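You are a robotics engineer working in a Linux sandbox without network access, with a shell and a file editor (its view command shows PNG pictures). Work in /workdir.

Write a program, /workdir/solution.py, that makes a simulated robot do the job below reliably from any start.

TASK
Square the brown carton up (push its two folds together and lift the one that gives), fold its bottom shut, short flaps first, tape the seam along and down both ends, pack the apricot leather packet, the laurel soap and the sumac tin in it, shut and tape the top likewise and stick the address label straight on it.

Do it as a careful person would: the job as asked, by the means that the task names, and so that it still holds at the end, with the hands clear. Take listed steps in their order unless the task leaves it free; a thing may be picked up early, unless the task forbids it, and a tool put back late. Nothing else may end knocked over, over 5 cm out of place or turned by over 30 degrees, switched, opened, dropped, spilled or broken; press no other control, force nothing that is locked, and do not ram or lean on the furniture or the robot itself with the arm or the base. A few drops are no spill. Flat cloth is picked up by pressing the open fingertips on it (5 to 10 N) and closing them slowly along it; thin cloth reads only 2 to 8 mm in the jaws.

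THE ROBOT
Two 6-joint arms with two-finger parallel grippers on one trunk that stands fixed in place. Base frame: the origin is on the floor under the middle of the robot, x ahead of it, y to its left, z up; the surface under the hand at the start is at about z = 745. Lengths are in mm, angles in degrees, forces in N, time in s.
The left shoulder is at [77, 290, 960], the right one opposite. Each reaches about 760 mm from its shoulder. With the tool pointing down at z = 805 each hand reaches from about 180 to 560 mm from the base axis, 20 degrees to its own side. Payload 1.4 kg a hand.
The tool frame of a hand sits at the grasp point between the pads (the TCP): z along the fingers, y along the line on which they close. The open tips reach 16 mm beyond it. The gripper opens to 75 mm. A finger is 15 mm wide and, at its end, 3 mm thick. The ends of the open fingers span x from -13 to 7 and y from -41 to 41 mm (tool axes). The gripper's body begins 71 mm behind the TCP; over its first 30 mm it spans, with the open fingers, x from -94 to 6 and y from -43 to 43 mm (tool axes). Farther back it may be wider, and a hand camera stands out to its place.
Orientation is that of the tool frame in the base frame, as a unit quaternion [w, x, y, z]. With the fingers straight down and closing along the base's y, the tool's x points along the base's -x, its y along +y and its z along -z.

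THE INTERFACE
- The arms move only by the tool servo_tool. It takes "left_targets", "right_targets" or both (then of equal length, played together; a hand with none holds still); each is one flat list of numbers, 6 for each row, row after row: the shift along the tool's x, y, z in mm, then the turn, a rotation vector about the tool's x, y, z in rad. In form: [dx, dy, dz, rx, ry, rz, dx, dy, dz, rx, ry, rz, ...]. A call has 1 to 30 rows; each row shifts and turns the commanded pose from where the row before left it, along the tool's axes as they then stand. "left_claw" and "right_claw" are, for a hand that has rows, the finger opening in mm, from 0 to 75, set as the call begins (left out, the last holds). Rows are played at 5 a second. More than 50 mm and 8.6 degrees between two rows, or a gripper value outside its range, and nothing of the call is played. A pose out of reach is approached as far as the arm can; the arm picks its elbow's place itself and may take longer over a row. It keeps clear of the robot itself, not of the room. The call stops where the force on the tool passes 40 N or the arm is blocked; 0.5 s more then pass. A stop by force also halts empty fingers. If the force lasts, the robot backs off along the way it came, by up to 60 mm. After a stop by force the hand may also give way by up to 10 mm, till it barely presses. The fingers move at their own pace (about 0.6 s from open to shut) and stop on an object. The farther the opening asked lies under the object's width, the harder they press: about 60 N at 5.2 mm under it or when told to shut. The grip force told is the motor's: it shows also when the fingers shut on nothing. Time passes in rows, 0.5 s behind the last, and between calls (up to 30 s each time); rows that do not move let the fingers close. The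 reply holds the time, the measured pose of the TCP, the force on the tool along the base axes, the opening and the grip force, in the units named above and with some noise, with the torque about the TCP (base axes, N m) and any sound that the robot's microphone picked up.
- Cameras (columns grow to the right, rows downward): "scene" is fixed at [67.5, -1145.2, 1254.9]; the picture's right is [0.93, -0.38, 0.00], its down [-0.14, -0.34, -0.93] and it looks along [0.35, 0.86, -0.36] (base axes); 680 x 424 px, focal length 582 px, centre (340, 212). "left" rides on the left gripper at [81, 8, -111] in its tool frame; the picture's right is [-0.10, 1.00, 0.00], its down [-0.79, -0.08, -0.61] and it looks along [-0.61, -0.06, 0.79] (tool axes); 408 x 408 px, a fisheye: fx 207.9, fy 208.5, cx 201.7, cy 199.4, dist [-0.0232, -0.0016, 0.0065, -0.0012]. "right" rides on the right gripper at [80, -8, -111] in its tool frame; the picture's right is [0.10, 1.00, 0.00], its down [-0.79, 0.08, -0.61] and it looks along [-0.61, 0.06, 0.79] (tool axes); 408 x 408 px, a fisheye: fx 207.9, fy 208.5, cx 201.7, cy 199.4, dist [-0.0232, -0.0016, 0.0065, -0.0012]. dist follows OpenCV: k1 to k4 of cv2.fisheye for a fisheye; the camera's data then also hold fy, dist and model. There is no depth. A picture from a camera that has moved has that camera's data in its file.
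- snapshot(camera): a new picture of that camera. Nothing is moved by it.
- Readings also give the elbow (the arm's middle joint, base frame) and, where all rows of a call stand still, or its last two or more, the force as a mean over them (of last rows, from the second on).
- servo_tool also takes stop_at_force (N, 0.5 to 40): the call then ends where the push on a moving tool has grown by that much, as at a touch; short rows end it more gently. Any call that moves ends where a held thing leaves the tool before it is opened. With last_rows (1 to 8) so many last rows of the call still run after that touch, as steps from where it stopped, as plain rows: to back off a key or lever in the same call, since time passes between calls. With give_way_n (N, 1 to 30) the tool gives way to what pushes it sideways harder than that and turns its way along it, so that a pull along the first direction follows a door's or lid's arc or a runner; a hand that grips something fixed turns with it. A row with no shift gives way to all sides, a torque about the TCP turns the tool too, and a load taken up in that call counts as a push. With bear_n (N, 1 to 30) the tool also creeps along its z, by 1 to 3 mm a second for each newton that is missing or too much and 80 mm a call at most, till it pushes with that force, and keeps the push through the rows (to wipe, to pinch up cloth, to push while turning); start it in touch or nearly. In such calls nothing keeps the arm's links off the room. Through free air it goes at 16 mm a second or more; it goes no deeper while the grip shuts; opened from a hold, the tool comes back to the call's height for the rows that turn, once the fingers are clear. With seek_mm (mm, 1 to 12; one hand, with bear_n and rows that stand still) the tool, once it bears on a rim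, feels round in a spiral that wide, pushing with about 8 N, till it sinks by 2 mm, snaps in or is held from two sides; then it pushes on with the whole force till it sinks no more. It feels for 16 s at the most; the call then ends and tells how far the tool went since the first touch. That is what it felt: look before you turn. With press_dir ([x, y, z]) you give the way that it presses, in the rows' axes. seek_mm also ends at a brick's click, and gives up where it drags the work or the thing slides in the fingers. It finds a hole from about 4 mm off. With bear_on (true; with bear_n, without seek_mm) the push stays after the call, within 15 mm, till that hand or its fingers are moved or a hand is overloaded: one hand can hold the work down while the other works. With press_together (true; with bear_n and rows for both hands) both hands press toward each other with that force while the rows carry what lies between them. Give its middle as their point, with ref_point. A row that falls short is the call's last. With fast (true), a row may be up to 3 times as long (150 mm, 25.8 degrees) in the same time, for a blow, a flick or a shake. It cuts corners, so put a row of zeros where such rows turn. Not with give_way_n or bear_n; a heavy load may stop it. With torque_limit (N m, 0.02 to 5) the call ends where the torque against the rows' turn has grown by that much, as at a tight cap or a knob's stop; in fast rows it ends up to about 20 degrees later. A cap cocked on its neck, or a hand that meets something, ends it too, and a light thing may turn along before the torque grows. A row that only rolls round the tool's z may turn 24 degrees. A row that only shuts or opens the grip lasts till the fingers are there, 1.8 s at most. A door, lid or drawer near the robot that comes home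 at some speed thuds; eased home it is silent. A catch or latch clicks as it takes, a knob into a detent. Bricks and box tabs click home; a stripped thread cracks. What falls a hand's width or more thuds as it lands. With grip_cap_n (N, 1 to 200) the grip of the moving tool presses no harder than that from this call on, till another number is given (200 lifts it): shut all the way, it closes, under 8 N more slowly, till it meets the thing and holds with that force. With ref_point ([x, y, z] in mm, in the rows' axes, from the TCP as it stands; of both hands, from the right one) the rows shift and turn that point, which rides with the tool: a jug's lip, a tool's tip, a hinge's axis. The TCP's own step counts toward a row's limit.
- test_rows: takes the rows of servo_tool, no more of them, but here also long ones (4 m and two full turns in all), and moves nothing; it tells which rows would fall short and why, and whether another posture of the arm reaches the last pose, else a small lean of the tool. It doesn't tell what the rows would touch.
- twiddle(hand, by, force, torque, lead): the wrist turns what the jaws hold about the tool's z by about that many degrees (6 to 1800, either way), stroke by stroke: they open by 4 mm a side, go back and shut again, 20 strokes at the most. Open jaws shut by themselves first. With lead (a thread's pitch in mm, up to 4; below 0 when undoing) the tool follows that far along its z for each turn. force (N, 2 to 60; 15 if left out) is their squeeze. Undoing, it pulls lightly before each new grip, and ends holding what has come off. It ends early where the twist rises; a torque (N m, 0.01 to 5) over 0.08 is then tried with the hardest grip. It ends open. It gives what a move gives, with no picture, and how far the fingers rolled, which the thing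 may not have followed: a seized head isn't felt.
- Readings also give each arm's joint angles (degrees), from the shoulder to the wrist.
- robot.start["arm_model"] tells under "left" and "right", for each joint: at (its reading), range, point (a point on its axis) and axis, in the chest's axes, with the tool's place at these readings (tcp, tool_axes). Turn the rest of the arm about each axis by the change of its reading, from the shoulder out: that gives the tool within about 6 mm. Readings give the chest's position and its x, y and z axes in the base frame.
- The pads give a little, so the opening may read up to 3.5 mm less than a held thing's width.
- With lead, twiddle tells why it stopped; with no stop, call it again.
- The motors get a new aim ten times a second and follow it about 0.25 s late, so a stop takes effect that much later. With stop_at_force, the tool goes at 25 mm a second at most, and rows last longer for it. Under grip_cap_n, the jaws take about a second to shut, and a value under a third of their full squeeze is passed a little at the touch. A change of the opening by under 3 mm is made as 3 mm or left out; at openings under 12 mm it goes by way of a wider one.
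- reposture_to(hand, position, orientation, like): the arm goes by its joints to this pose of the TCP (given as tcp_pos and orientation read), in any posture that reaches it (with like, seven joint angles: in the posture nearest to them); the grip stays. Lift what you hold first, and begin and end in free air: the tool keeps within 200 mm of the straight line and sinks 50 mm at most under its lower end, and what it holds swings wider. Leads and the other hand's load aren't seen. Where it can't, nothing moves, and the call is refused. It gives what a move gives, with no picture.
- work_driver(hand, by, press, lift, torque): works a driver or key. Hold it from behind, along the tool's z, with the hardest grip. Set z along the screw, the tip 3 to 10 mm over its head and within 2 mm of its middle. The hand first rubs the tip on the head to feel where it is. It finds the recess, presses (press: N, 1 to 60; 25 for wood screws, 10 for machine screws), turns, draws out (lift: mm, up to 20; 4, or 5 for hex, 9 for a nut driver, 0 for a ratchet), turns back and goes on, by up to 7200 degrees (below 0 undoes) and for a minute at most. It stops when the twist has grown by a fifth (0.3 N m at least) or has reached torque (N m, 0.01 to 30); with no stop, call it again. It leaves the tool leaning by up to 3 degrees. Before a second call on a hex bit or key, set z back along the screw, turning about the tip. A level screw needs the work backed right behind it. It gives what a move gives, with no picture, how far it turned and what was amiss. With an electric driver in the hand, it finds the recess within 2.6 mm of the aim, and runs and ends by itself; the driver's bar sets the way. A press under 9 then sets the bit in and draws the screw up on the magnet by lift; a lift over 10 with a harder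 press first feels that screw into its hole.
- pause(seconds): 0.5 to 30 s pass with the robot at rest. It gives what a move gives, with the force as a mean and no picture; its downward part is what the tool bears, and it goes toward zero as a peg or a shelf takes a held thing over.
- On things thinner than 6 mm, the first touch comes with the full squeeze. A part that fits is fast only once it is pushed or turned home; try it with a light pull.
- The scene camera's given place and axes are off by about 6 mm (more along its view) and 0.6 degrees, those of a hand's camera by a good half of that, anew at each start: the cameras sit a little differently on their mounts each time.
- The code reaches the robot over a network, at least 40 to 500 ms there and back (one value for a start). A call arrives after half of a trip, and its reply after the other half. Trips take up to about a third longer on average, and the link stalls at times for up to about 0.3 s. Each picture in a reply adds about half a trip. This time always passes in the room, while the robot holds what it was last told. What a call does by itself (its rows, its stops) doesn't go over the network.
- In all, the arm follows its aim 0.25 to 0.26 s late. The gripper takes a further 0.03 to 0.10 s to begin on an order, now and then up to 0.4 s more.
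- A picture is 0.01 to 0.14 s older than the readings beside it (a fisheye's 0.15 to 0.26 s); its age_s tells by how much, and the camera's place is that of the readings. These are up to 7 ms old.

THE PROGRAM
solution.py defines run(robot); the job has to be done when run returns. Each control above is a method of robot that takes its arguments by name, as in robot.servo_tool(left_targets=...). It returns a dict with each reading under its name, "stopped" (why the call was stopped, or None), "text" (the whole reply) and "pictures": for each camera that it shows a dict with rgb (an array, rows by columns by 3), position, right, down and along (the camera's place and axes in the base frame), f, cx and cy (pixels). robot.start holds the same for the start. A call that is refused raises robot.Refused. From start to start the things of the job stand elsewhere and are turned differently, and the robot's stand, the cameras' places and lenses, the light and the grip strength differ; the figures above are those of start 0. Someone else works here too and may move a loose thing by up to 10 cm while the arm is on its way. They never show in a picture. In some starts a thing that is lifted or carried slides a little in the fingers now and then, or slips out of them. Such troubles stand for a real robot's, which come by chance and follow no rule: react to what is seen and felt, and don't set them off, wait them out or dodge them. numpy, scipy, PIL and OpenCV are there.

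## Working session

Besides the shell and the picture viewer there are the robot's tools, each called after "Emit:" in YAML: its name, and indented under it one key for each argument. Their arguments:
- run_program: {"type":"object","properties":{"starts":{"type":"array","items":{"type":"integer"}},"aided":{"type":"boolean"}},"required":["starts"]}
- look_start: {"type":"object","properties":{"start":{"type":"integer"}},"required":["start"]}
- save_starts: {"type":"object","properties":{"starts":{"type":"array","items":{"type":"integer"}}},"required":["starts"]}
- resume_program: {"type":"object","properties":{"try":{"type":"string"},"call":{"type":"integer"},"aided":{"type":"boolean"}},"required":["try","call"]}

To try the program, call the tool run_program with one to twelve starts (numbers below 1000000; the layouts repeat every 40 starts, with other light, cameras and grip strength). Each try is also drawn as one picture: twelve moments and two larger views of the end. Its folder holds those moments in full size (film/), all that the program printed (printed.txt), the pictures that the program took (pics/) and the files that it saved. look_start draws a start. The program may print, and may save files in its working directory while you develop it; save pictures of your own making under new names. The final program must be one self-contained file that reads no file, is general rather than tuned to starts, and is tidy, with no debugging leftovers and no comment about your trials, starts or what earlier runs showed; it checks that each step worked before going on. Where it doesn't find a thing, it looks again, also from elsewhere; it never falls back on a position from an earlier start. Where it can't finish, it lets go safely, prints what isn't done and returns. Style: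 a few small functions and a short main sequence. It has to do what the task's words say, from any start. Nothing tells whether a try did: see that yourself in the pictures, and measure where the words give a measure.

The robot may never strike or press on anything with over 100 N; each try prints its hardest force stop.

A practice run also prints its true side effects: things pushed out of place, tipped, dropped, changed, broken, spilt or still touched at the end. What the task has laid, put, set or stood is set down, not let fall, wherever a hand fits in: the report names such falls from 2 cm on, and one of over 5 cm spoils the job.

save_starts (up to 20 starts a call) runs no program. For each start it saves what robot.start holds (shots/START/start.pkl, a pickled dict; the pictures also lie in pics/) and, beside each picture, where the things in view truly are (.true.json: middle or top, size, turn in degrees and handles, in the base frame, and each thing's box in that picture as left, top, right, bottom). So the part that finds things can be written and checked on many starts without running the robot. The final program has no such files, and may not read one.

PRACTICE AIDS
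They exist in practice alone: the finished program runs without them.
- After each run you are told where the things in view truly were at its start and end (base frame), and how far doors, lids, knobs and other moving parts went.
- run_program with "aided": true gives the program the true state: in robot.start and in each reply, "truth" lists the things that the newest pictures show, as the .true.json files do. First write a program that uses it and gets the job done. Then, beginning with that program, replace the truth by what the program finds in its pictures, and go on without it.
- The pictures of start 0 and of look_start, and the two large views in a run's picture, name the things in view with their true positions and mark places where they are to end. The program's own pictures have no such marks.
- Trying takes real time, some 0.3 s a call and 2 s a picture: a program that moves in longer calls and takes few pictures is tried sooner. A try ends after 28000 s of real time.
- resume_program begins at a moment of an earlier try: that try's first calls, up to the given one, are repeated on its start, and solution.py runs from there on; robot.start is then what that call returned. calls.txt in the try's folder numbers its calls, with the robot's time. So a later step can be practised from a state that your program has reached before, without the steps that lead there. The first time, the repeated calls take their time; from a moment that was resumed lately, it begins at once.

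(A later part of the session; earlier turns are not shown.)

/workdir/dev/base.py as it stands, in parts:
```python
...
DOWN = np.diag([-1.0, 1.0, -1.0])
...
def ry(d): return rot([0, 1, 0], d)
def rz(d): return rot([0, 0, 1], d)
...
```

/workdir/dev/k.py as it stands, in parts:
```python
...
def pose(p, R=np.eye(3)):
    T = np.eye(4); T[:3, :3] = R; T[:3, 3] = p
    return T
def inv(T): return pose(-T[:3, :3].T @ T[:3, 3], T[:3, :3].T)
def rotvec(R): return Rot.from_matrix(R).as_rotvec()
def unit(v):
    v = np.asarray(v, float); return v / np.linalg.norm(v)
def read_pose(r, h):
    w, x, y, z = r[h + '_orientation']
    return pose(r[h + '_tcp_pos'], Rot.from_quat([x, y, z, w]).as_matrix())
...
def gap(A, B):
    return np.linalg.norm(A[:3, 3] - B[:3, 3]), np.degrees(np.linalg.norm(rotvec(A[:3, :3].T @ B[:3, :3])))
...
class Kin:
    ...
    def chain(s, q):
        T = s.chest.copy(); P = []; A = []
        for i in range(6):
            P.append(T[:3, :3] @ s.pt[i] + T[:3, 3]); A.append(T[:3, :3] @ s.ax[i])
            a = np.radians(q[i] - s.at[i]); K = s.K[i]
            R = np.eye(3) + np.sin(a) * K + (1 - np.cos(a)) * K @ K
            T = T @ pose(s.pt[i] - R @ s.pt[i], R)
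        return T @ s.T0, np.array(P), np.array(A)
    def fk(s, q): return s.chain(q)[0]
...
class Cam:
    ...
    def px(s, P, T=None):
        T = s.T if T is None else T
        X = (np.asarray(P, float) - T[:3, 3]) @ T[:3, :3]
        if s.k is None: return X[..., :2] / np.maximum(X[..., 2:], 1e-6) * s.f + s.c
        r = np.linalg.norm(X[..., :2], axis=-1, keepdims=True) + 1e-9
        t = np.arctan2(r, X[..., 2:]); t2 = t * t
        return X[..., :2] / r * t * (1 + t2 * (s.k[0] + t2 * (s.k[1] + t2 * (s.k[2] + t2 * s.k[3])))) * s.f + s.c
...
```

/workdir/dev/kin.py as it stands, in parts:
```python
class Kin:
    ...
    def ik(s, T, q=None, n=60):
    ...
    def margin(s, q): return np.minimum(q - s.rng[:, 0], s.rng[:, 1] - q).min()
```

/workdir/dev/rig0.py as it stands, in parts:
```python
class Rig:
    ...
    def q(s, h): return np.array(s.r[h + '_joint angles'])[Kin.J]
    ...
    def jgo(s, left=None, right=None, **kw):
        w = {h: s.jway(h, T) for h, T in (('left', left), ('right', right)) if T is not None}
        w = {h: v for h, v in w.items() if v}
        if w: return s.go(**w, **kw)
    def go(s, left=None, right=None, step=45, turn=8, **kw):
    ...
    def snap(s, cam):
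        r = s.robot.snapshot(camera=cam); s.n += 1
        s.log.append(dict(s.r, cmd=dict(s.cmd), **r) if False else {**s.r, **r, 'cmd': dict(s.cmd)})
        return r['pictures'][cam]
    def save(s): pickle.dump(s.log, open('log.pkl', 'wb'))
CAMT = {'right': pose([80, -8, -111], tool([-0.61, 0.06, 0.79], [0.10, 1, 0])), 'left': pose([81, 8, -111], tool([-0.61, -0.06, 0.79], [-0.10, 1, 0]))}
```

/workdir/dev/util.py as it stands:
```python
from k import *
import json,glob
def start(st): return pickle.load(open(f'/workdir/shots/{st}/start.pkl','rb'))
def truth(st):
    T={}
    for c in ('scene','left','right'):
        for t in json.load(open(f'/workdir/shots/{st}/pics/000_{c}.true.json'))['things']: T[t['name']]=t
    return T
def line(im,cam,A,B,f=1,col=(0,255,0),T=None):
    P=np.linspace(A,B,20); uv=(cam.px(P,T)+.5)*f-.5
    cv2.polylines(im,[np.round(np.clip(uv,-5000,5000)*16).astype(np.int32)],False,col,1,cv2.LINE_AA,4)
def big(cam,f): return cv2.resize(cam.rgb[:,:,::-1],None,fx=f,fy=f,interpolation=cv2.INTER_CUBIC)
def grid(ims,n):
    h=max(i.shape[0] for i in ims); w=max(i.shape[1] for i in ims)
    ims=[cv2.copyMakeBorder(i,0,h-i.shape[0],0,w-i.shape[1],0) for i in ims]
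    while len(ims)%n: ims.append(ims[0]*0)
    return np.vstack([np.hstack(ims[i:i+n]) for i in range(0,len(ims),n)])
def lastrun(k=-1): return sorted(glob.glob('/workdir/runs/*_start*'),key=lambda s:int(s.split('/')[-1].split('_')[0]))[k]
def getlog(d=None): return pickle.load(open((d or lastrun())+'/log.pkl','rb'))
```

```bash
cd /workdir/dev; cat > fit0.py <<'E'
from util import *
from scipy.optimize import least_squares
from scipy.ndimage import map_coordinates
def flat_edges():
    S=[((42,-131,757.5),(258,-131,757.5)),((42,131,757.5),(258,131,757.5)),((-108,-127.5,755),(36,-127.5,757)),((-108,127.5,755),(36,127.5,757)),((261,-55,755),(261,55,755)),((258,-130,757),(258,-56,757)),((258,130,757),(258,56,757)),((-110,-127,753),(-110,127,753))]
    P=[];D=[]
    for a,b in S:
        a=np.array(a,float);b=np.array(b,float);n=int(np.linalg.norm(b-a)/6)
        P+=list(np.linspace(a,b,n+2)[1:-1]);D+=[unit(b-a)]*n
    return np.array(P),np.array(D)
def grads(rgb,s):
    l=np.log(rgb.astype(np.float32)+12)
    ch=np.dstack([l.mean(2)*.5,(l[...,0]-l[...,1])*3,(l[...,1]-l[...,2])*1.5])
    ch=cv2.GaussianBlur(ch,(0,0),s)
    return cv2.Sobel(ch,-1,1,0)/8,cv2.Sobel(ch,-1,0,1)/8
def samp(im,uv):
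    sh=uv.shape[:-1]; m=uv.reshape(-1,1,2).astype(np.float32)
    out=np.concatenate([cv2.remap(im,m[i:i+30000],None,cv2.INTER_LINEAR) for i in range(0,len(m),30000)])
    return out.reshape(sh+im.shape[2:])
def pert(T,x): return T@pose(x[3:6] if len(x)>3 else [0,0,0],Rot.from_rotvec(np.radians(x[:3])).as_matrix())
def normals(cam,P,D,T):
    uv=cam.px(P,T);t=cam.px(P+D,T)-uv;t/=np.linalg.norm(t,axis=1,keepdims=True)
    return uv,np.c_[-t[:,1],t[:,0]]
def fit(cam,P,D,mask):
    gx,gy=grads(cam.rgb,2.0);best=None
    uv,n=normals(cam,P,D,cam.T)
    piv=cam.T
    for a in np.arange(-6,6.1,.75):
      for b in np.arange(-6,6.1,.75):
        for c in np.arange(-6,6.1,1.5):
            T=pert(cam.T,[a,b,c]);u=cam.px(P,T)
            g=np.linalg.norm(samp(gx,u)*n[:,:1]+samp(gy,u)*n[:,1:],axis=1)
            sc=(np.minimum(g,.05)*samp(mask,u)).sum()
            if best is None or sc>best[0]: best=(sc,T)
    T=best[1]; gx,gy=grads(cam.rgb,.9)
    for w in (7,4,2.5,2):
        uv,n=normals(cam,P,D,T);o=np.arange(-w,w+.01,.25)
        U=uv[:,None]+n[:,None]*o[:,None]
        g=np.linalg.norm(samp(gx,U)*n[:,None,:1]+samp(gy,U)*n[:,None,1:],axis=2)
        k=g.argmax(1);ok=(samp(mask,U).min(1)>.9)&(g.max(1)>.015)
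        tg=uv+n*o[k][:,None]
        r=least_squares(lambda x:((cam.px(P[ok],pert(T,x))-tg[ok])*n[ok]).sum(1),np.zeros(6),loss='cauchy',f_scale=.7)
        T=pert(T,r.x)
    return T,np.median(np.abs(r.fun)),(P[ok],tg[ok],n[ok])
if __name__=='__main__':
  for st,run in ((0,'005_start0'),(6,'005_start6')):
    L=[r for r in getlog('/workdir/runs/'+run) if r['pictures']]
    tr={}
    for r in L:
        for t in r['truth']: tr[t['name']]=t
    a=np.array(tr['brown carton back top flap']['centre'])+tr['brown carton back bottom flap']['centre'];b=np.array(tr['brown carton left top flap']['centre'])+tr['brown carton left bottom flap']['centre']
    u=unit((a-b)*[1,1,0]);B=pose(np.array(tr['brown carton']['centre'])*[1,1,0],np.column_stack([u,np.cross([0,0,1],u),[0,0,1]]))
    P,D=flat_edges();P=P@B[:3,:3].T+B[:3,3];D=D@B[:3,:3].T
    out={};ims=[]
    for h in ('right','left'):
        R=[r for r in L if h in r['pictures']]
        st_=np.array([r['pictures'][h]['rgb'] for r in R]).astype(np.float32)
        mask=cv2.erode((np.percentile(st_[...,0]-st_[...,2],70,axis=0)>20).astype(np.float32),np.ones((7,7)))
        out[h]=[]
        for r in R:
            cam=Cam(r['pictures'][h]);T,e,obs=fit(cam,P,D,mask)
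            G=read_pose(r,h);Gt=T@inv(cam.T)@G
            print(st,h[0],np.array(r[h+'_joint angles'])[Kin.J],'dp',Gt[:3,3]-G[:3,3],'drot(tool)',np.degrees(rotvec(G[:3,:3].T@Gt[:3,:3])),'%.2f'%e,len(obs[0]))
            out[h].append((r,cam,T,e,obs))
    pickle.dump(out,open(f'/workdir/v/cal{st}.pkl','wb'))
E
time python3 fit0.py
```

```text
0 r [ -9.4  -1.2 113.   62.8  45.7 -41.7] dp [-1.4 -3.4  1.2] drot(tool) [-2.7  0.1  7.3] 0.28 204
0 r [ 59.9  20.2  79.6  67.8 118.7  87.5] dp [11.4 -5.4 -7.9] drot(tool) [4.3 0.4 3.9] 0.39 195
0 r [ 24.2  -5.4 147.9 -12.1  79.8  43.5] dp [ -0.7 -10.5  -7.5] drot(tool) [0.8 3.  5.5] 0.25 133
0 r [ 48.1  31.   84.2  61.4 113.5  56.1] dp [ 5.9 -8.  -3.2] drot(tool) [2.8 2.9 4.4] 0.45 185
0 r [ 13.5 -19.2 127.8  48.   78.8  40.6] dp [ 0.9 -3.1  1.6] drot(tool) [1.3 3.  6. ] 0.28 196
0 r [ 50.9 -20.2 151.1  -0.2 107.2  -8.2] dp [  7.5 -12.  -11.3] drot(tool) [-1.3  3.6  4.5] 0.48 168
0 r [ 52.3 -13.3 140.9  24.2 123.2  16.9] dp [  0.2 -13.3  -7.6] drot(tool) [-0.4  2.8  3. ] 0.26 186
0 r [ 40.6  15.3  89.9  68.  104.   39.2] dp [ 3.  -1.5 -1. ] drot(tool) [2.2 3.5 5. ] 0.48 184
0 r [ 27.8  -4.3 114.1  55.5  98.4  22. ] dp [-1.9 -6.5 -0.9] drot(tool) [-0.   3.4  4.6] 0.35 195
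0 r [ 41.2  10.8 100.2  65.2 100.5  14.2] dp [ 3.3 -4.2  2.4] drot(tool) [-0.1  4.4  5.8] 0.46 163
0 r [ 55.8 -16.3 140.9  12.6 127.1   8.4] dp [  2.  -13.1 -11.3] drot(tool) [-0.6  2.7  2.9] 0.30 176
0 r [ 46.5 -28.3 153.2   9.8 113.   28.1] dp [-0.5 -9.8 -9.9] drot(tool) [0.4 2.9 3.3] 0.27 204
0 r [ 32.6 -43.1 158.6  10.7  83.6 -19. ] dp [ -1.6 -10.9 -11.8] drot(tool) [-2.2  2.5  5.2] 0.26 185
0 r [ 23.5  -4.3 109.5  52.9  96.5  60.3] dp [ 1.5 -4.2 -2.6] drot(tool) [2.3 2.4 4.7] 0.25 170
0 r [ 36.6  -8.1 117.1  52.1  99.9  49.4] dp [ 3.1 -2.2 -0.6] drot(tool) [2.8 2.8 5.6] 0.46 192
0 r [ 34.5   3.4 110.7  54.   86.7  26.7] dp [ 2.9 -4.1  2.6] drot(tool) [1.  3.7 6.4] 0.50 164
0 l [ 38.  -11.6 123.   39.3  91.2 108.1] dp [ 3.   8.4 -1.5] drot(tool) [3.2 1.2 1.2] 0.25 169
0 l [ 61.9  34.4  60.   63.1 118.1  15.4] dp [-1.6 -6.7  6.3] drot(tool) [ 0.5 -2.2 -0.6] 0.25 155
0 l [ 65.2  51.2  53.2  74.7 120.9 -17.1] dp [-3.1 -7.1 -2.4] drot(tool) [-1.2 -2.8 -0.2] 0.29 152
0 l [ 38.8  -5.5 142.2 -12.3  65.7  -3.8] dp [-2.1  1.9  9.3] drot(tool) [ 0.1 -2.1  1.6] 0.27 144
0 l [ 49.3  13.3  95.   47.7 100.7  85.9] dp [5.9 2.2 5.1] drot(tool) [2.6 0.3 0.6] 0.29 185
0 l [ 52.3  -1.1 117.6  29.4 112.3  66. ] dp [ 6.5 -1.1  8.8] drot(tool) [ 2.1 -0.6 -0.1] 0.29 156
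0 l [ 33.2  44.6  56.3  75.4  56.6 -16.8] dp [-6.6 -7.4 -2.9] drot(tool) [-2.6 -1.7  2.4] 0.38 170
0 l [ 52.   38.1  71.4  47.8 106.3  92.5] dp [0.8 2.9 5.6] drot(tool) [2.9 0.8 0.4] 0.27 147
0 l [ 25.4  13.   96.8  49.6  49.2 -57.6] dp [-11.2  -6.8   4.5] drot(tool) [-2.7  0.4  2.8] 0.24 166
0 l [ 74.2  17.6  94.1  44.5 118.7 -30.7] dp [-5.3 -1.5  1.5] drot(tool) [-1.6 -3.  -0.4] 0.26 168
0 l [ 55.2  29.2  94.4  26.8 108.7 106.1] dp [-1.4  2.1  7.2] drot(tool) [2.5 1.6 0.6] 0.26 159
0 l [ 49.5  41.8  57.7  73.6  88.  -15.9] dp [-17.6  -8.5 -11.9] drot(tool) [-5.4 -3.7  1.8] 0.45 159
0 l [ 20.5   8.4 116.1  38.4  60.9   9.3] dp [ 4.6 -3.2  1.3] drot(tool) [-0.8 -1.9  2.1] 0.49 181
0 l [ 68.3  52.6  37.4  73.9 127.2  -7.7] dp [-2.6 -2.1  3.5] drot(tool) [ 0.4 -3.3 -0.8] 0.26 137
0 l [ 43.    7.3 100.8  49.8  96.6   6.9] dp [-11.3 -13.7 -14.9] drot(tool) [-3.1 -6.3  2.2] 0.40 192
0 l [ 28.8  41.7  62.6  68.8  66.1 -60.8] dp [ 7.8 -9.1 -7.7] drot(tool) [ 1.  -0.2  0. ] 0.47 171
6 r [ -9.4  -1.3 112.9  63.   45.7 -41.6] dp [ 3.1 -2.2 -4.1] drot(tool) [ 2.4 -0.3 -4.2] 0.25 164
6 r [ 59.8  20.2  80.   67.2 118.9  87.5] dp [7.7 9.6 3.3] drot(tool) [-0.9 -2.5 -0.5] 0.50 186
6 r [ 24.2  -6.  148.  -11.8  79.7  43.6] dp [ 77.4 116.8 -84.4] drot(tool) [ 19.1 -41.6  -6. ] 0.23 91
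6 r [ 48.   31.3  83.7  61.7 113.7  55.9] dp [8.2 8.  1.8] drot(tool) [-0.1 -2.7 -1.1] 0.26 145
6 r [ 13.7 -18.8 127.2  48.5  79.1  40.6] dp [ 4.9 -1.6  3.6] drot(tool) [ 0.  -3.  -2.7] 0.26 198
6 r [ 51.1 -20.3 150.8   0.5 107.1  -8.1] dp [ 4.1 11.   9.1] drot(tool) [ 2.7 -2.6 -1.5] 0.25 113
6 r [ 52.5 -13.2 140.7  24.3 123.7  17.1] dp [ 4.4 13.7 10.9] drot(tool) [ 2.5 -1.8 -0.3] 0.48 159
6 r [ 40.7  15.3  89.9  68.  104.   39.1] dp [11.3  9.3  3.3] drot(tool) [ 0.4 -2.1 -1.7] 0.28 172
6 r [ 28.1  -4.2 113.8  56.3  98.3  22.6] dp [10.5  7.8  6.2] drot(tool) [ 1.4 -1.9 -1.6] 0.26 173
6 r [ 41.2  10.8  99.9  65.9 100.5  14.3] dp [12.1 10.6  3.5] drot(tool) [ 1.2 -1.7 -1.3] 0.28 175
6 r [ 55.8 -16.  140.6  12.9 127.    8.7] dp [5.7 7.6 8.2] drot(tool) [ 1.2 -2.9 -0.8] 0.26 113
6 r [ 46.4 -28.8 153.3  10.2 112.5  28.2] dp [ 7.2 -3.2 12.7] drot(tool) [-0.5 -2.5 -1.1] 0.25 142
6 r [ 32.1 -43.3 158.9  10.5  83.1 -18.9] dp [ 2.5 17.8  8.6] drot(tool) [ 4.1 -1.8 -2.8] 0.25 123
6 r [ 23.8  -4.3 109.4  53.2  97.   60.4] dp [-4.6 -2.3  4.7] drot(tool) [-2.5 -3.2 -2.7] 0.25 135
6 r [ 36.5  -7.7 116.5  52.5 100.   49.2] dp [4.9 2.3 6.4] drot(tool) [-0.7 -3.  -1.8] 0.41 202
6 r [ 34.5   3.4 110.6  54.4  86.8  26.8] dp [10.7  8.4  3.2] drot(tool) [ 1.2 -2.4 -1.8] 0.37 188
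6 l [ 37.9 -10.5 122.2  39.2  90.9 108.2] dp [-10.4  20.7 -39.7] drot(tool) [10.4  1.1 -0.1] 0.47 121
6 l [ 61.7  34.2  60.4  62.8 117.9  14.9] dp [-19.6  -8.8   8.1] drot(tool) [-3.3 -3.2 -3. ] 0.26 108
6 l [ 65.3  51.1  53.3  74.8 120.8 -16.8] dp [-3.5 -3.5 -1.2] drot(tool) [-3.8 -1.9 -3.1] 0.29 119
6 l [ 39.   -5.7 142.1 -12.   65.8  -3.7] dp [ -8.9  -8.3 -13.8] drot(tool) [-4.  -3.5  1.5] 0.29 183
6 l [ 49.2  13.3  95.1  47.4 100.5  86. ] dp [ 1.1 10.9 -1.7] drot(tool) [ 4.4 -0.5 -1.3] 0.26 143
6 l [ 52.   -1.4 118.3  28.6 112.2  65.6] dp [ 9.1 -8.4 16. ] drot(tool) [-0.6 -0.2 -2.5] 0.25 125
6 l [ 33.   45.7  54.6  76.2  56.6 -17. ] dp [ 2.6 -2.1 -1. ] drot(tool) [-2.3  0.6 -1.1] 0.27 196
6 l [ 52.   38.3  71.1  47.8 106.4  92.6] dp [ 0.6 -2.6  5. ] drot(tool) [ 1.8 -1.1 -2.1] 0.24 121
6 l [ 25.4  13.   96.8  49.6  49.2 -57.9] dp [-18.5  -5.4  -1. ] drot(tool) [-5.3  3.4  0.4] 0.70 203
6 l [ 74.4  17.7  93.9  44.4 118.9 -30.8] dp [-0.5  0.5  6.7] drot(tool) [-2.  -1.6 -2.4] 0.28 181
6 l [ 55.1  29.4  94.2  26.6 108.8 106.1] dp [-4.2  7.3  4.7] drot(tool) [ 3.9 -0.  -2.1] 0.23 105
6 l [ 49.5  41.7  57.6  73.7  87.9 -15.6] dp [ 3.2 -4.1  3.7] drot(tool) [-1.8 -0.6 -1.3] 0.26 161
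6 l [ 20.3   8.4 115.9  38.6  60.6   9.1] dp [0.1 1.  3.2] drot(tool) [-2.3 -1.  -1.1] 0.26 198
6 l [ 68.   52.7  36.3  74.3 127.   -8. ] dp [ -7.7 -21.7   9. ] drot(tool) [-2.9  1.4 -2.6] 0.27 92
6 l [ 42.8   7.4 100.7  49.6  96.6   6.8] dp [-1.4 -2.4  8.4] drot(tool) [-1.7 -1.7 -1.9] 0.28 142
6 l [ 28.5  41.   63.6  68.3  66.  -61. ] dp [ 4.3 -8.5  4.7] drot(tool) [-1.   4.  -2.4] 0.45 186
real	0m13.934s
user	0m13.862s
sys	0m0.196s
```

```bash
cd /workdir/dev; cat > fit1.py <<'E'
from fit0 import *
def assoc(cam,P,D,T,mask,w,G):
    gx,gy=G
    uv,n=normals(cam,P,D,T);o=np.arange(-w,w+.01,.25)
    U=uv[:,None]+n[:,None]*o[:,None]
    g=np.linalg.norm(samp(gx,U)*n[:,None,:1]+samp(gy,U)*n[:,None,1:],axis=2)
    k=g.argmax(1);ok=(samp(mask,U).min(1)>.9)&(g.max(1)>.015)
    return P[ok],(uv+n*o[k][:,None])[ok],n[ok]
def gtorque(K,q):
    F,Pj,A=K.chain(q)
    ms=[(1.5,(Pj[1]+Pj[2])/2,1),(1.0,(Pj[2]+Pj[3])/2,2),(.45,Pj[4],3),(.4,Pj[5],4),(.6,F[:3,3]+F[:3,:3]@[-44,0,-100],5)]
    return np.array([sum(np.cross((p-Pj[j])/1000,[0,0,-9.81*m])@A[j] for m,p,l in ms if l>=j) for j in range(6)])
for st in (0,6):
    out=pickle.load(open(f'/workdir/v/cal{st}.pkl','rb'))
    for h in out:
        K=Kin(start(st),h);O=out[h]
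        st_=np.array([o[1].rgb for o in O]).astype(np.float32)
        mask=cv2.erode((np.percentile(st_[...,0]-st_[...,2],70,axis=0)>20).astype(np.float32),np.ones((7,7)))
        Q=[np.array(o[0][h+'_joint angles'])[Kin.J] for o in O]
        print('fk err',np.max([gap(K.fk(q),read_pose(o[0],h)) for q,o in zip(Q,O)],0))
        TQ=[gtorque(K,q) for q in Q]
        allP=np.unique(np.vstack([o[4][0] for o in O]).round(3),axis=0)
        tr={}
        for hh in out:
          for o in out[hh]:
            for t in o[0]['truth']: tr[t['name']]=t
        a=np.array(tr['brown carton back top flap']['centre'])+tr['brown carton back bottom flap']['centre'];b=np.array(tr['brown carton left top flap']['centre'])+tr['brown carton left bottom flap']['centre']
        u=unit((a-b)*[1,1,0]);B=pose(np.array(tr['brown carton']['centre'])*[1,1,0],np.column_stack([u,np.cross([0,0,1],u),[0,0,1]]))
        P,D=flat_edges();P=P@B[:3,:3].T+B[:3,3];D=D@B[:3,:3].T
        obs=[o[4] for o in O];GR=[grads(o[1].rgb,.9) for o in O]
        def camT(i,x): return pert(K.fk(Q[i]+x[:6]+x[12:18]*TQ[i])@inv(K.fk(Q[i]))@O[i][1].T,x[6:12])
        for mode in (0,1):
          x=np.zeros(18)
          pri=np.r_[[3]*6,[.4]*3,[3]*3,[1e-3 if mode==0 else .5]*6]
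          for it,w in enumerate((5,4,3,3)):
            def res(x): return np.concatenate([((O[i][1].px(ob[0],camT(i,x))-ob[1])*ob[2]).sum(1) for i,ob in enumerate(obs)]+[x/pri])
            x=least_squares(res,x,loss='soft_l1',f_scale=1,x_scale=pri,max_nfev=15).x
            obs=[assoc(O[i][1],P,D,camT(i,x),mask,w,GR[i]) for i in range(len(O))]
          r=[np.median(np.abs(((O[i][1].px(ob[0],camT(i,x))-ob[1])*ob[2]).sum(1))) for i,ob in enumerate(obs)]
          print(st,h,mode,np.array2string(x,precision=2),'\n   ',np.array(r))
        ims=[]
        for i in range(0,16,2):
            im=big(O[i][1],1)
            for p in O[i][1].px(P,camT(i,x)): cv2.circle(im,tuple(np.round(p).astype(int)),0,(0,255,0),-1)
            ims.append(im[:300])
        cv2.imwrite(f'../v/c{st}{h}.png',grid(ims,4))
E
time python3 fit1.py
```

```text
fk err [0.7 0.2]
0 right 0 [-2.12  3.02 -1.81  2.96 -1.19  4.26 -0.37  0.69  0.14 -2.16 -0.56 -0.99 -0.   -0.12  0.    0.   -0.   -0.  ] 
    [0.8 1.  1.5 0.8 1.  0.8 0.8 0.7 0.7 1.3 0.5 0.8 0.5 1.  0.5 0.8]
0 right 1 [-1.89  2.44 -1.3   2.33 -1.06  4.22 -0.08  0.43  0.22 -0.91 -0.26 -0.84  0.   -0.06 -0.05  0.54 -1.14 -0.  ] 
    [0.8 1.2 0.7 1.  0.5 0.5 0.5 0.7 0.5 1.  1.  0.8 0.7 0.8 0.5 1. ]
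fk err [0.7 0.2]
0 left 0 [ 1.06 -1.1   0.85 -2.18  1.18  0.2  -0.06 -0.12  0.01 -0.7   5.44  1.09  0.    0.09 -0.   -0.    0.   -0.  ] 
    [0.5 0.5 1.  0.7 0.5 0.5 0.5 0.5 0.5 0.7 1.  1.  0.8 0.7 0.7 0.7]
0 left 1 [ 1.18 -3.34  1.14 -1.86  1.3   0.21 -0.04 -0.12 -0.07 -0.22  0.48  8.03  0.    0.16  0.06  0.57  2.55 -0.  ] 
    [0.5 0.5 0.5 0.5 0.5 0.5 0.8 0.5 0.8 0.7 1.  0.7 1.  0.5 0.5 0.5]
fk err [0.7 0.2]
6 right 0 [ 1.04 -0.2  -0.69 -1.38  1.83 -0.94 -0.2  -0.08 -0.47 -0.18  0.56  0.55 -0.    0.04 -0.   -0.    0.    0.  ] 
    [1.2 0.7 0.5 0.7 1.  0.8 0.5 1.  1.  1.5 0.5 1.  0.5 1.2 0.7 0.7]
6 right 1 [ 1.06 -1.88  0.73 -1.27  1.87 -0.98 -0.12 -0.13 -0.51  1.   -1.37  4.86  0.    0.12 -0.19  0.76  1.4  -0.  ] 
    [0.7 0.8 0.5 0.5 1.  1.  0.7 1.  0.8 1.  0.5 0.7 0.3 1.2 0.8 0.7]
fk err [0.6 0.2]
6 left 0 [ 1.42 -0.09  0.09 -1.46  2.84  2.66  0.56 -0.15 -0.4   2.19  6.57 -2.74  0.    0.03 -0.   -0.    0.   -0.  ] 
    [0.5 0.5 0.7 0.8 0.5 0.5 0.5 0.5 0.5 0.7 0.5 0.7 0.5 0.7 0.8 0.8]
6 left 1 [ 1.49 -2.68  1.33 -1.63  2.89  2.77  0.37 -0.12 -0.28  1.71  0.06  3.65  0.    0.13 -0.09  1.08  2.43 -0.  ] 
    [0.5 0.5 0.5 1.  0.5 0.5 1.  0.5 0.7 0.5 0.5 0.5 0.8 0.5 0.5 1. ]
real	0m16.752s
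user	0m30.321s
sys	0m0.200s
```

```bash
cd /workdir; cat > dev/e3.py <<'E'
def run(robot):
    g = Rig(robot)
    def view(h, p, along, up):
        z = unit(along); y = unit(-np.array(up, float) - z * (z @ -np.array(up, float)))
        T = pose(p, np.column_stack([np.cross(y, z), y, z])) @ inv(CAMT[h])
        print(T[:3, 3], T[:3, 2])
        if g.jgo(**{h: T}): g.go(**{h: [g.cmd[h]] * 2}); g.snap(h)
    g.jgo(left=pose([250, 450, 1020], DOWN))
    view('right', [600, -130, 1030], [1, 0.15, -1.2], [0, 1, 0])
    view('right', [560, -100, 1060], [1, 0.15, -.35], [1, 0, -1])
    g.jgo(right=pose([400, -400, 1020], DOWN))
    view('right', [530, -460, 990], [0.25, 0, -1], [-1, 0, 0])
    view('right', [420, -460, 1010], [0.25, 0, -1], [-1, 0, 0])
    view('right', [310, -490, 1000], [0.25, 0, -1], [-1, 0, 0])
    view('right', [540, -400, 950], [0.3, -.5, -1], [-1, 0, 0])
    view('right', [400, -350, 940], [0.3, -1, -1], [0, 1, -1])
    view('left', [400, 300, 1010], [0.3, 0, -1], [-1, 0, 0])
    view('left', [330, 290, 930], [1, 0, -.7], [-1, 0, -1])
    g.save()
E
cat dev/base.py dev/kin.py dev/cam.py dev/rig0.py dev/e3.py > solution.py
cat > dev/dry.py <<'E'
"""Dry run: kinematic stand-in for the robot, to catch unreachable poses."""
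import sys,pickle,numpy as np
from scipy.spatial.transform import Rotation as Rot
ns={}; exec(open('/workdir/solution.py').read(),ns)
class Fake:
    def __init__(s,st):
        s.start=pickle.load(open(f'/workdir/shots/{st}/start.pkl','rb')); s.r=dict(s.start)
        s.K={h:ns['Kin'](s.start,h) for h in ('left','right')}
        s.T={h:ns['read_pose'](s.start,h) for h in s.K}; s.q={h:s.K[h].at.copy() for h in s.K}
    def servo_tool(s,**a):
        r=dict(s.r,pictures={},text='')
        for h in s.K:
            for row in np.reshape(a.get(h+'_targets',[]),(-1,6)):
                s.T[h]=s.T[h]@ns['pose'](row[:3],Rot.from_rotvec(row[3:]).as_matrix())
                s.q[h],e=s.K[h].ik(s.T[h],s.q[h])
                if e>2: print('DRY: short',h,s.T[h][:3,3],s.q[h],round(e))
            x,y,z,w=Rot.from_matrix(s.T[h][:3,:3]).as_quat()
            r[h+'_tcp_pos']=s.T[h][:3,3].copy(); r[h+'_orientation']=[w,x,y,z]; r[h+'_joint angles']=np.insert(s.q[h],2,0)
        s.r=r; return r
    def snapshot(s,camera): return dict(pictures={camera:s.start['pictures'][camera]})
    def pause(s,seconds): return s.r
import os; os.chdir('/tmp'); ns['run'](Fake(int(sys.argv[1])))
E
python3 dev/dry.py 0
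```

```text
[ 687.1 -112.4  925.7] [ 0.5  0.7 -0.6]
[ 686.7  -81.9 1011. ] [ 0.6 -0.1 -0.8]
UNREACHABLE right [ 686.7  -81.9 1011. ] [ 22.6  69.4   2.   74.2 105.7   6.4] 94.80874328283156
UNREACHABLE right [ 400. -400. 1020.] [-14.6  31.1  55.3  88.   90.  -14.6] 30.727240950791373
[ 558.8 -459.9  856. ] [-0.4  0.  -0.9]
UNREACHABLE right [ 558.8 -459.9  856. ] [-15.   79.9  11.2  88.   96.1  -9.1] 99.00628579211295
[ 448.8 -459.9  876. ] [-0.4  0.  -0.9]
UNREACHABLE right [ 448.8 -459.9  876. ] [-18.3  80.1   2.   88.   97.3 -11.4] 111.25657364358084
[ 338.8 -489.9  866. ] [-0.4  0.  -0.9]
[ 571.1 -459.6  830.6] [-0.4 -0.4 -0.8]
UNREACHABLE right [ 571.1 -459.6  830.6] [ -9.3  78.5  22.   79.4 118.2   5.2] 89.51246532812573
[ 428.6 -441.5  842.1] [ 0.2 -0.1 -1. ]
[436.  300.  877.1] [-0.4 -0.  -0.9]
UNREACHABLE left [436.  300.  877.1] [-0.5 61.8 41.  88.  90.1  5.2] 56.694818653791025
[440.6 290.  848. ] [ 0.3 -0.  -1. ]
```

```bash
cd /workdir; cat > dev/e3.py <<'E'
def run(robot):
    g = Rig(robot)
    def view(h, p, R):
        if g.jgo(**{h: pose(p, R)}): g.go(**{h: [g.cmd[h]] * 2}); g.snap(h)
    g.jgo(left=pose([250, 450, 1000], DOWN))
    view('right', [690, -110, 900], ry(-35) @ DOWN)
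    view('right', [700, -90, 980], ry(-60) @ DOWN)
    g.jgo(right=pose([400, -400, 980], ry(-10)@DOWN))
    view('right', [600, -450, 880], ry(-10) @ DOWN)
    view('right', [500, -470, 900], DOWN)
    view('right', [370, -490, 880], DOWN)
    view('right', [560, -510, 850], rz(-80) @ DOWN)
    view('right', [350, -490, 830], rz(-80) @ ry(-30) @ DOWN)
    view('left', [490, 290, 900], DOWN)
    view('left', [420, 290, 860], ry(-30) @ DOWN)
    g.save()
E
cat dev/base.py dev/kin.py dev/cam.py dev/rig0.py dev/e3.py > solution.py; python3 dev/dry.py 0
```

```text
UNREACHABLE right [ 690. -110.  900.] [ 18.4  77.6   4.9  62.6 100.4  15.1] 45.43384379452015
UNREACHABLE right [ 600. -450.  880.] [-15.1  69.   22.   77.9  87.4 -14.9] 46.60508277830479
UNREACHABLE right [ 500. -470.  900.] [-19.3  75.4   2.   88.   90.  -19.4] 18.776347837886608
UNREACHABLE right [ 560. -510.  850.] [-26.5  82.1   2.   88.   90.   53.6] 31.671113814837394
```

Emit:
run_program:
  starts: [0]

```text
start 0: the program ran to its end; ended at 29 s after 17 calls; force stops 0; side effects: none; picture: runs/006_start0/film.png
truly, at the start (base frame, mm): apricot leather packet middle [465.0, 384.0, 760.0], turned -177.0 degrees; brown carton inside top [351.0, -27.0, 823.0], turned -79.0 degrees; laurel soap middle [343.0, -368.0, 766.0], turned -74.0 degrees; sumac tin middle [440.0, -346.0, 763.0], turned -78.0 degrees; address label middle [473.0, 246.0, 825.0], turned -177.0 degrees; brown carton back bottom flap middle [337.0, -183.0, 756.0], turned to 0.0 degrees (shut 90.0, open 0.0); brown carton right bottom flap middle [348.0, -216.0, 749.0], turned to -0.0 degrees (shut 90.0, open 0.0); brown carton left bottom flap middle [305.0, 0.0, 753.0], turned to 0.0 degrees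 (shut 90.0, open 0.0); brown carton left wall middle [393.0, 17.0, 753.0], turned to 2.0 degrees (shut 90.0, open 0.0); brown carton back wall middle [429.0, -164.0, 756.0], turned to 178.0 degrees (shut 90.0, open 0.0); label feeder middle [475.0, 213.0, 787.0], turned -177.0 degrees; brown carton front bottom flap middle [308.0, -36.0, 747.0], turned to 0.0 degrees (shut 90.0, open 0.0); brown carton right wall middle [436.0, -199.0, 749.0], turned to 2.0 degrees (shut 90.0, open 0.0); brown carton left top flap middle [481.0, 35.0, 753.0], turned to 0.0 degrees (shut 90.0, open 0.0); brown carton back top flap middle [521.0, -146.0, 756.0], turned to 0.0 degrees (shut 90.0, open 0.0); brown carton right top flap middle [524.0, -181.0, 749.0], turned to -0.0 degrees (shut 90.0, open 0.0)
truly, at the end (base frame, mm): brown carton middle [400.0, -17.0, 747.0], turned -79.0 degrees; apricot leather packet middle [465.0, 384.0, 760.0], turned -177.0 degrees; brown carton inside top [351.0, -27.0, 823.0], turned -79.0 degrees; laurel soap middle [343.0, -368.0, 766.0], turned -74.0 degrees; sumac tin middle [440.0, -346.0, 763.0], turned -78.0 degrees; address label middle [473.0, 246.0, 825.0], turned -177.0 degrees; red tape gun middle [431.0, -480.0, 779.0], turned 12.0 degrees; tape gun tray middle [424.0, -436.0, 751.0], turned -78.0 degrees; label feeder middle [475.0, 213.0, 787.0], turned -177.0 degrees; label tray middle [471.0, 289.0, 751.0], turned -177.0 degrees; brown carton right bottom flap middle [348.0, -216.0, 749.0], turned to -0.0 degrees (shut 90.0, open 0.0); brown carton left top flap middle [481.0, 35.0, 753.0], turned to 0.0 degrees (shut 90.0, open 0.0); pane tray middle [500.0, -403.0, 595.0], turned -90.0 degrees; brown carton left wall middle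 [393.0, 17.0, 753.0], turned to 2.0 degrees (shut 90.0, open 0.0); brown carton right wall middle [436.0, -199.0, 749.0], turned to 2.0 degrees (shut 90.0, open 0.0); grooved pillar middle [596.0, -513.0, 634.0], turned -90.0 degrees
truly, parts that move: brown carton back bottom flap turns from 90 (shut) to 0 (open) degrees: 0 at the start, 0 to 0 on the way, 0 at the end; brown carton right bottom flap turns from 90 (shut) to 0 (open) degrees: -0 at the start, -0 to -0 on the way, -0 at the end; brown carton left bottom flap turns from 90 (shut) to 0 (open) degrees: 0 at the start, 0 to 0 on the way, 0 at the end; brown carton left wall turns from 90 (shut) to 0 (open) degrees: 2 at the start, 2 to 2 on the way, 2 at the end; brown carton back wall turns from 90 (shut) to 0 (open) degrees: 178 at the start, 178 to 178 on the way, 178 at the end; brown carton front bottom flap turns from 90 (shut) to 0 (open) degrees: 0 at the start, 0 to 0 on the way, 0 at the end; brown carton right wall turns from 90 (shut) to 0 (open) degrees: 2 at the start, 2 to 2 on the way, 2 at the end; brown carton left top flap turns from 90 (shut) to 0 (open) degrees: 0 at the start, 0 to 0 on the way, 0 at the end
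UNREACHABLE right [ 690. -110.  900.] [ 18.4  77.6   4.9  62.6 100.4  15.1] 45.43384379452015
UNREACHABLE right [ 600. -450.  880.] [-15.1  69.   22.   77.9  87.4 -14.9] 46.60508277830479
UNREACHABLE right [ 500. -470.  900.] [-19.3  75.4   2.   88.   90.  -19.4] 18.776347837886608
UNREACHABLE right [ 560. -510.  850.] [-26.5  82.1   2.   88.   90.   53.6] 31.671113814837394
```

```bash
cd /workdir/dev; python3 - <<'E'
from util import *
L=[(r,h) for r in getlog() for h in r['pictures']]
print(len(L))
ims=[big(Cam(r['pictures'][h]),2.6)[:760,130:930][::-1,::-1] for r,h in L[:2]]
cv2.imwrite('../v/a.png',grid(ims,2))
ims=[big(Cam(r['pictures'][h]),1.3)[:400] for r,h in L[2:]]
cv2.imwrite('../v/b.png',grid(ims,3))
E
```

```text
5
```

View /workdir/v/a.png

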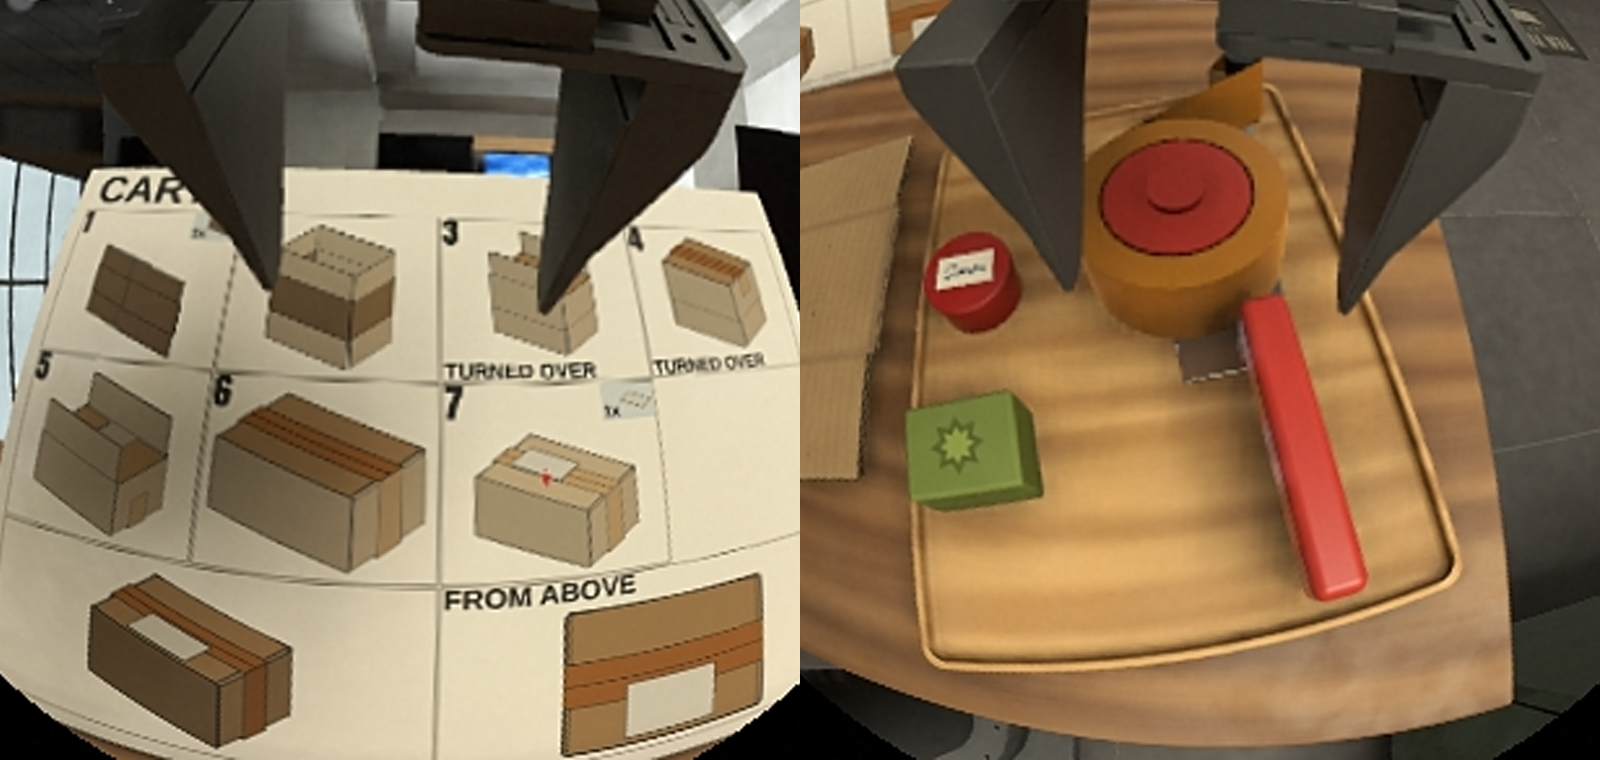

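View /workdir/v/b.png

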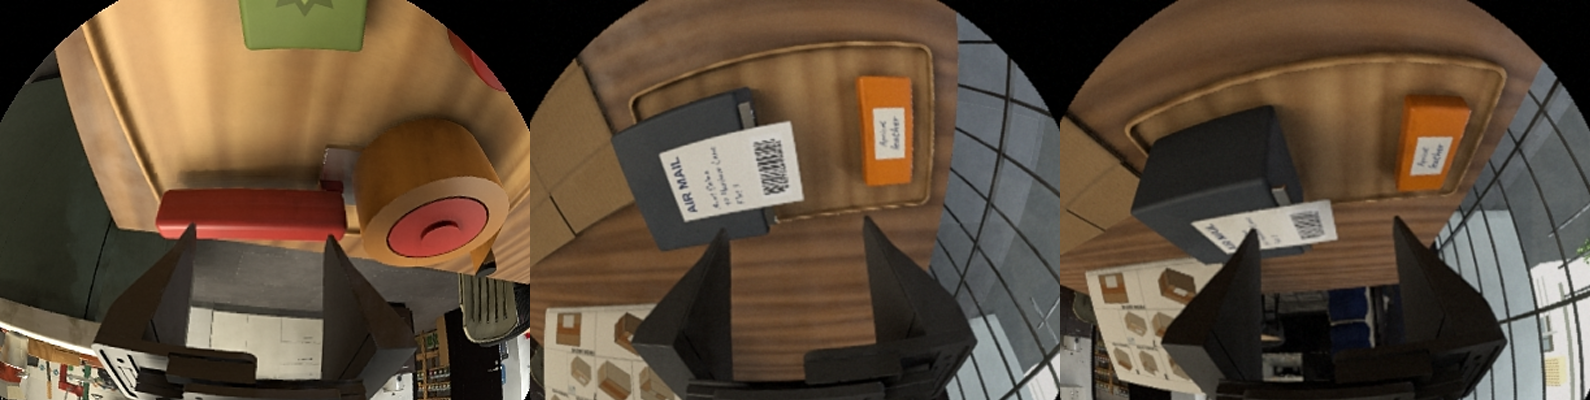

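```bash
cd /workdir/dev; cat >> util.py <<'E'
def pert(T,x): return T@pose(x[3:6] if len(x)>3 else [0,0,0],Rot.from_rotvec(np.radians(x[:3])).as_matrix())
def ortho(cam,B,x0,x1,y0,y1,z,res=.5,T=None):
    X,Y=np.meshgrid(np.arange(x0,x1,res),np.arange(y1,y0,-res))
    P=np.dstack([X,Y,X*0+z])@B[:3,:3].T+B[:3,3]
    im=cv2.remap(np.ascontiguousarray(cam.rgb[:,:,::-1]),cam.px(P,T).astype(np.float32),None,cv2.INTER_CUBIC)
    for x in range(int(np.ceil(x0/20))*20,x1,20):
        for y in range(int(np.ceil(y0/20))*20,y1,20): cv2.circle(im,(int((x-x0)/res),int((y1-y)/res)),2 if x%100==0 and y%100==0 else 1,(255,255,0),-1)
        cv2.putText(im,str(x),(int((x-x0)/res)-10,10),0,.35,(255,255,255))
    for y in range(int(np.ceil(y0/20))*20,y1,20): cv2.putText(im,str(y),(0,int((y1-y)/res)+4),0,.35,(255,255,255))
    return im
E
python3 - <<'E'
from util import *
K=Kin(start(0),'right')
x=np.array([-2.12,3.02,-1.81,2.96,-1.19,4.26,-0.37,0.69,0.14,-2.16,-0.56,-0.99])
B=pose([431,-480,0],rz(12))
ims=[]
for run,idx in (('004_start0',(3,4,5)),('006_start0',(1,2))):
    L=getlog('/workdir/runs/'+run);P=[];last=None
    for r in L:
        if 'right_joint angles' in r: last=r
        if 'right' in r['pictures']: P.append((last,r['pictures']['right']))
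    for i in idx:
        r,p=P[i];cam=Cam(p);q=np.array(r['right_joint angles'])[Kin.J]
        T=pert(K.fk(q+x[:6])@inv(K.fk(q))@cam.T,x[6:])
        print((inv(B)@T)[:3,3])
        ims.append(ortho(cam,B,-170,180,-80,80,803,.45,T))
cv2.imwrite('../v/a.png',grid(ims,2))
E
```

```text
[-132.3  -57.3  901.5]
[-23.  -86.9 929.9]
[ 82.5  60.  933.2]
[-148.4   12.4  987.5]
[-84.  127.5 881.1]
```

View /workdir/v/a.png

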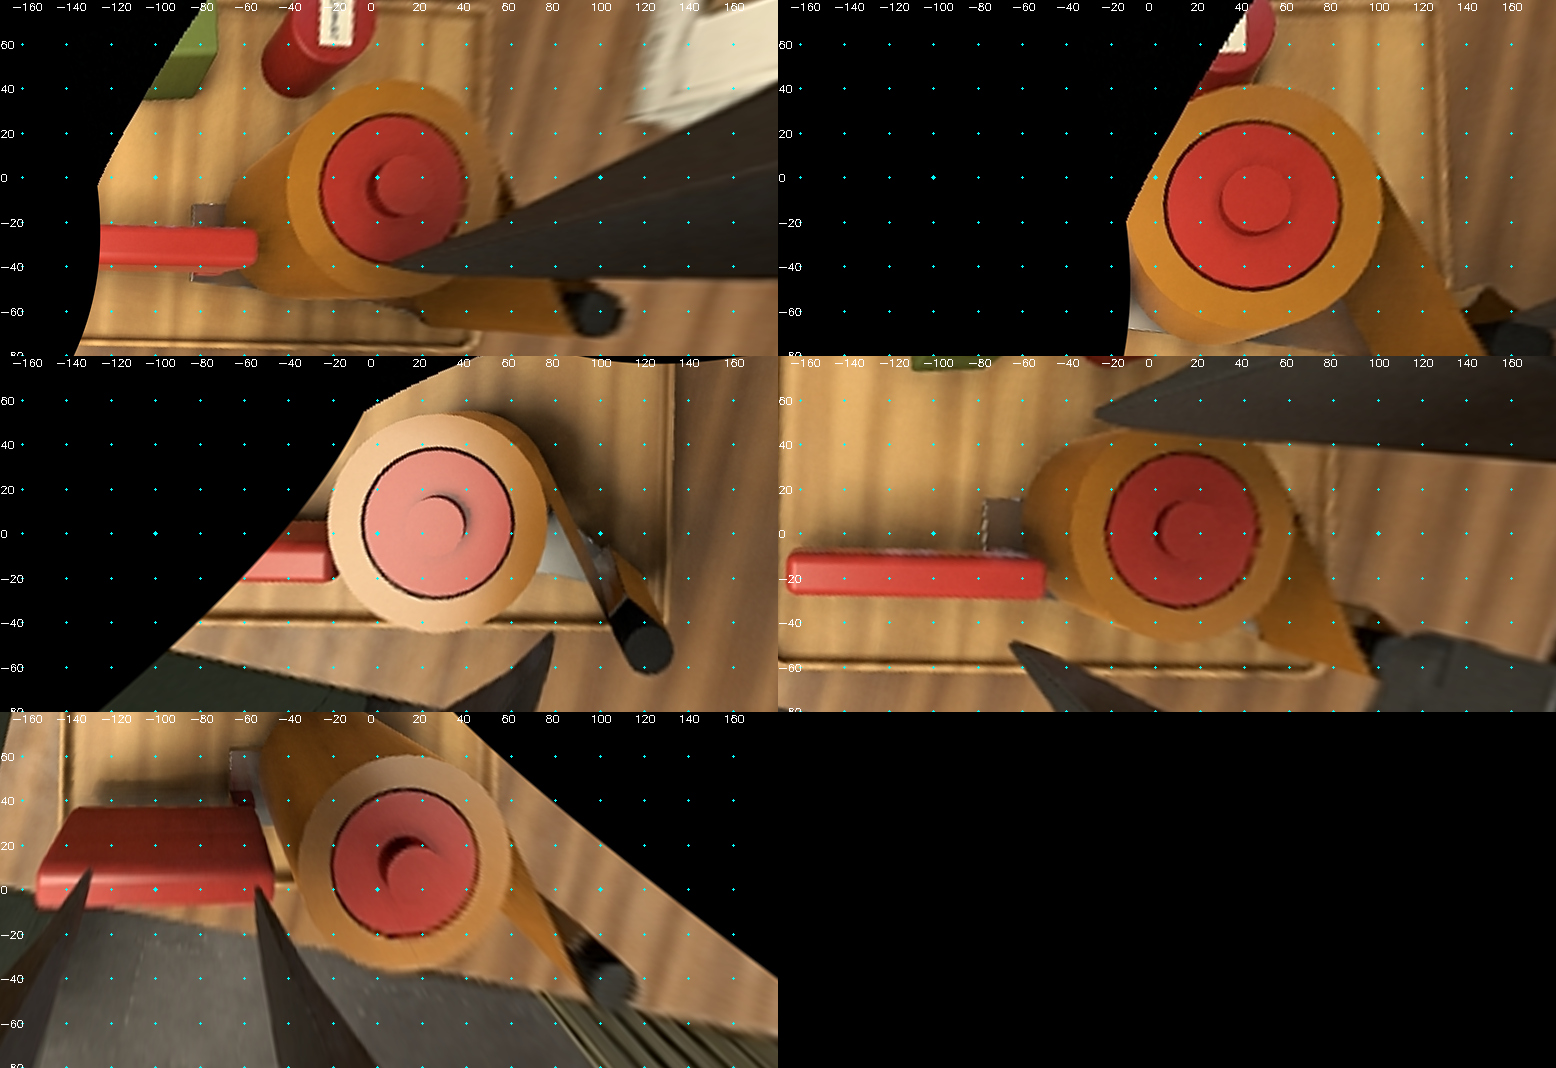

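```bash
cd /workdir; cat > dev/e4.py <<'E'
def run(robot):
    g = Rig(robot); rng = np.random.default_rng(2)
    for h, sg in (('right', -1), ('left', 1)):
        o = 'left' if h == 'right' else 'right'
        g.jgo(**{o: pose([200, -sg * 520, 980], DOWN)})
        n = 0; Q = []
        while len(Q) < 40:
            p = np.array([rng.uniform(230, 560), sg * rng.uniform(-130, 480), rng.uniform(900, 1020)])
            R = rz(rng.uniform(-120, 120)) @ ry(rng.uniform(-75, 10)) @ rz(rng.uniform(-120, 120)) @ DOWN
            T = pose(p, R); C = T @ CAMT[h]
            d = unit(np.array([480, sg * 50, 750]) - C[:3, 3]) @ C[:3, :3]
            if not (abs(d[0]) < .55 and -.6 < d[1] < 0.1 and d[2] > 0): continue
            q, e = g.kin[h].ik(T)
            if e > 1 or g.kin[h].margin(q) < 8 or C[2, 3] < 930 or g.kin[h].chain(q)[1][3:, 2].min() < 960: continue
            Q.append(q)
        q = g.q(h)
        while Q:
            q = Q.pop(int(np.argmin([np.abs(a - q).max() for a in Q])))
            g.jgo(**{h: g.kin[h].fk(q)}); g.go(**{h: [g.cmd[h]] * 3}); g.snap(h)
        g.jgo(**{h: pose([300, sg * 300, 1000], DOWN)})
    g.save()
E
cat dev/base.py dev/kin.py dev/cam.py dev/rig0.py dev/e4.py > solution.py; time python3 dev/dry.py 18; python3 -c "import cv2; print(cv2.__version__, hasattr(cv2,'SIFT_create'))"; python3 -c "import scipy,numpy; print(scipy.__version__, numpy.__version__)"; python3 -c "import matplotlib" ; python3 -c "import mujoco"; which gcc
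```

```text
4.12.0 True
1.16.1 2.3.5
real	0m2.482s
user	0m2.635s
sys	0m0.024s
Traceback (most recent call last):
  File "<string>", line 1, in <module>
    import matplotlib
ModuleNotFoundError: No module named 'matplotlib'
which: no gcc in (/usr/local/sbin:/usr/local/bin:/usr/sbin:/usr/bin:/sbin:/bin)
```

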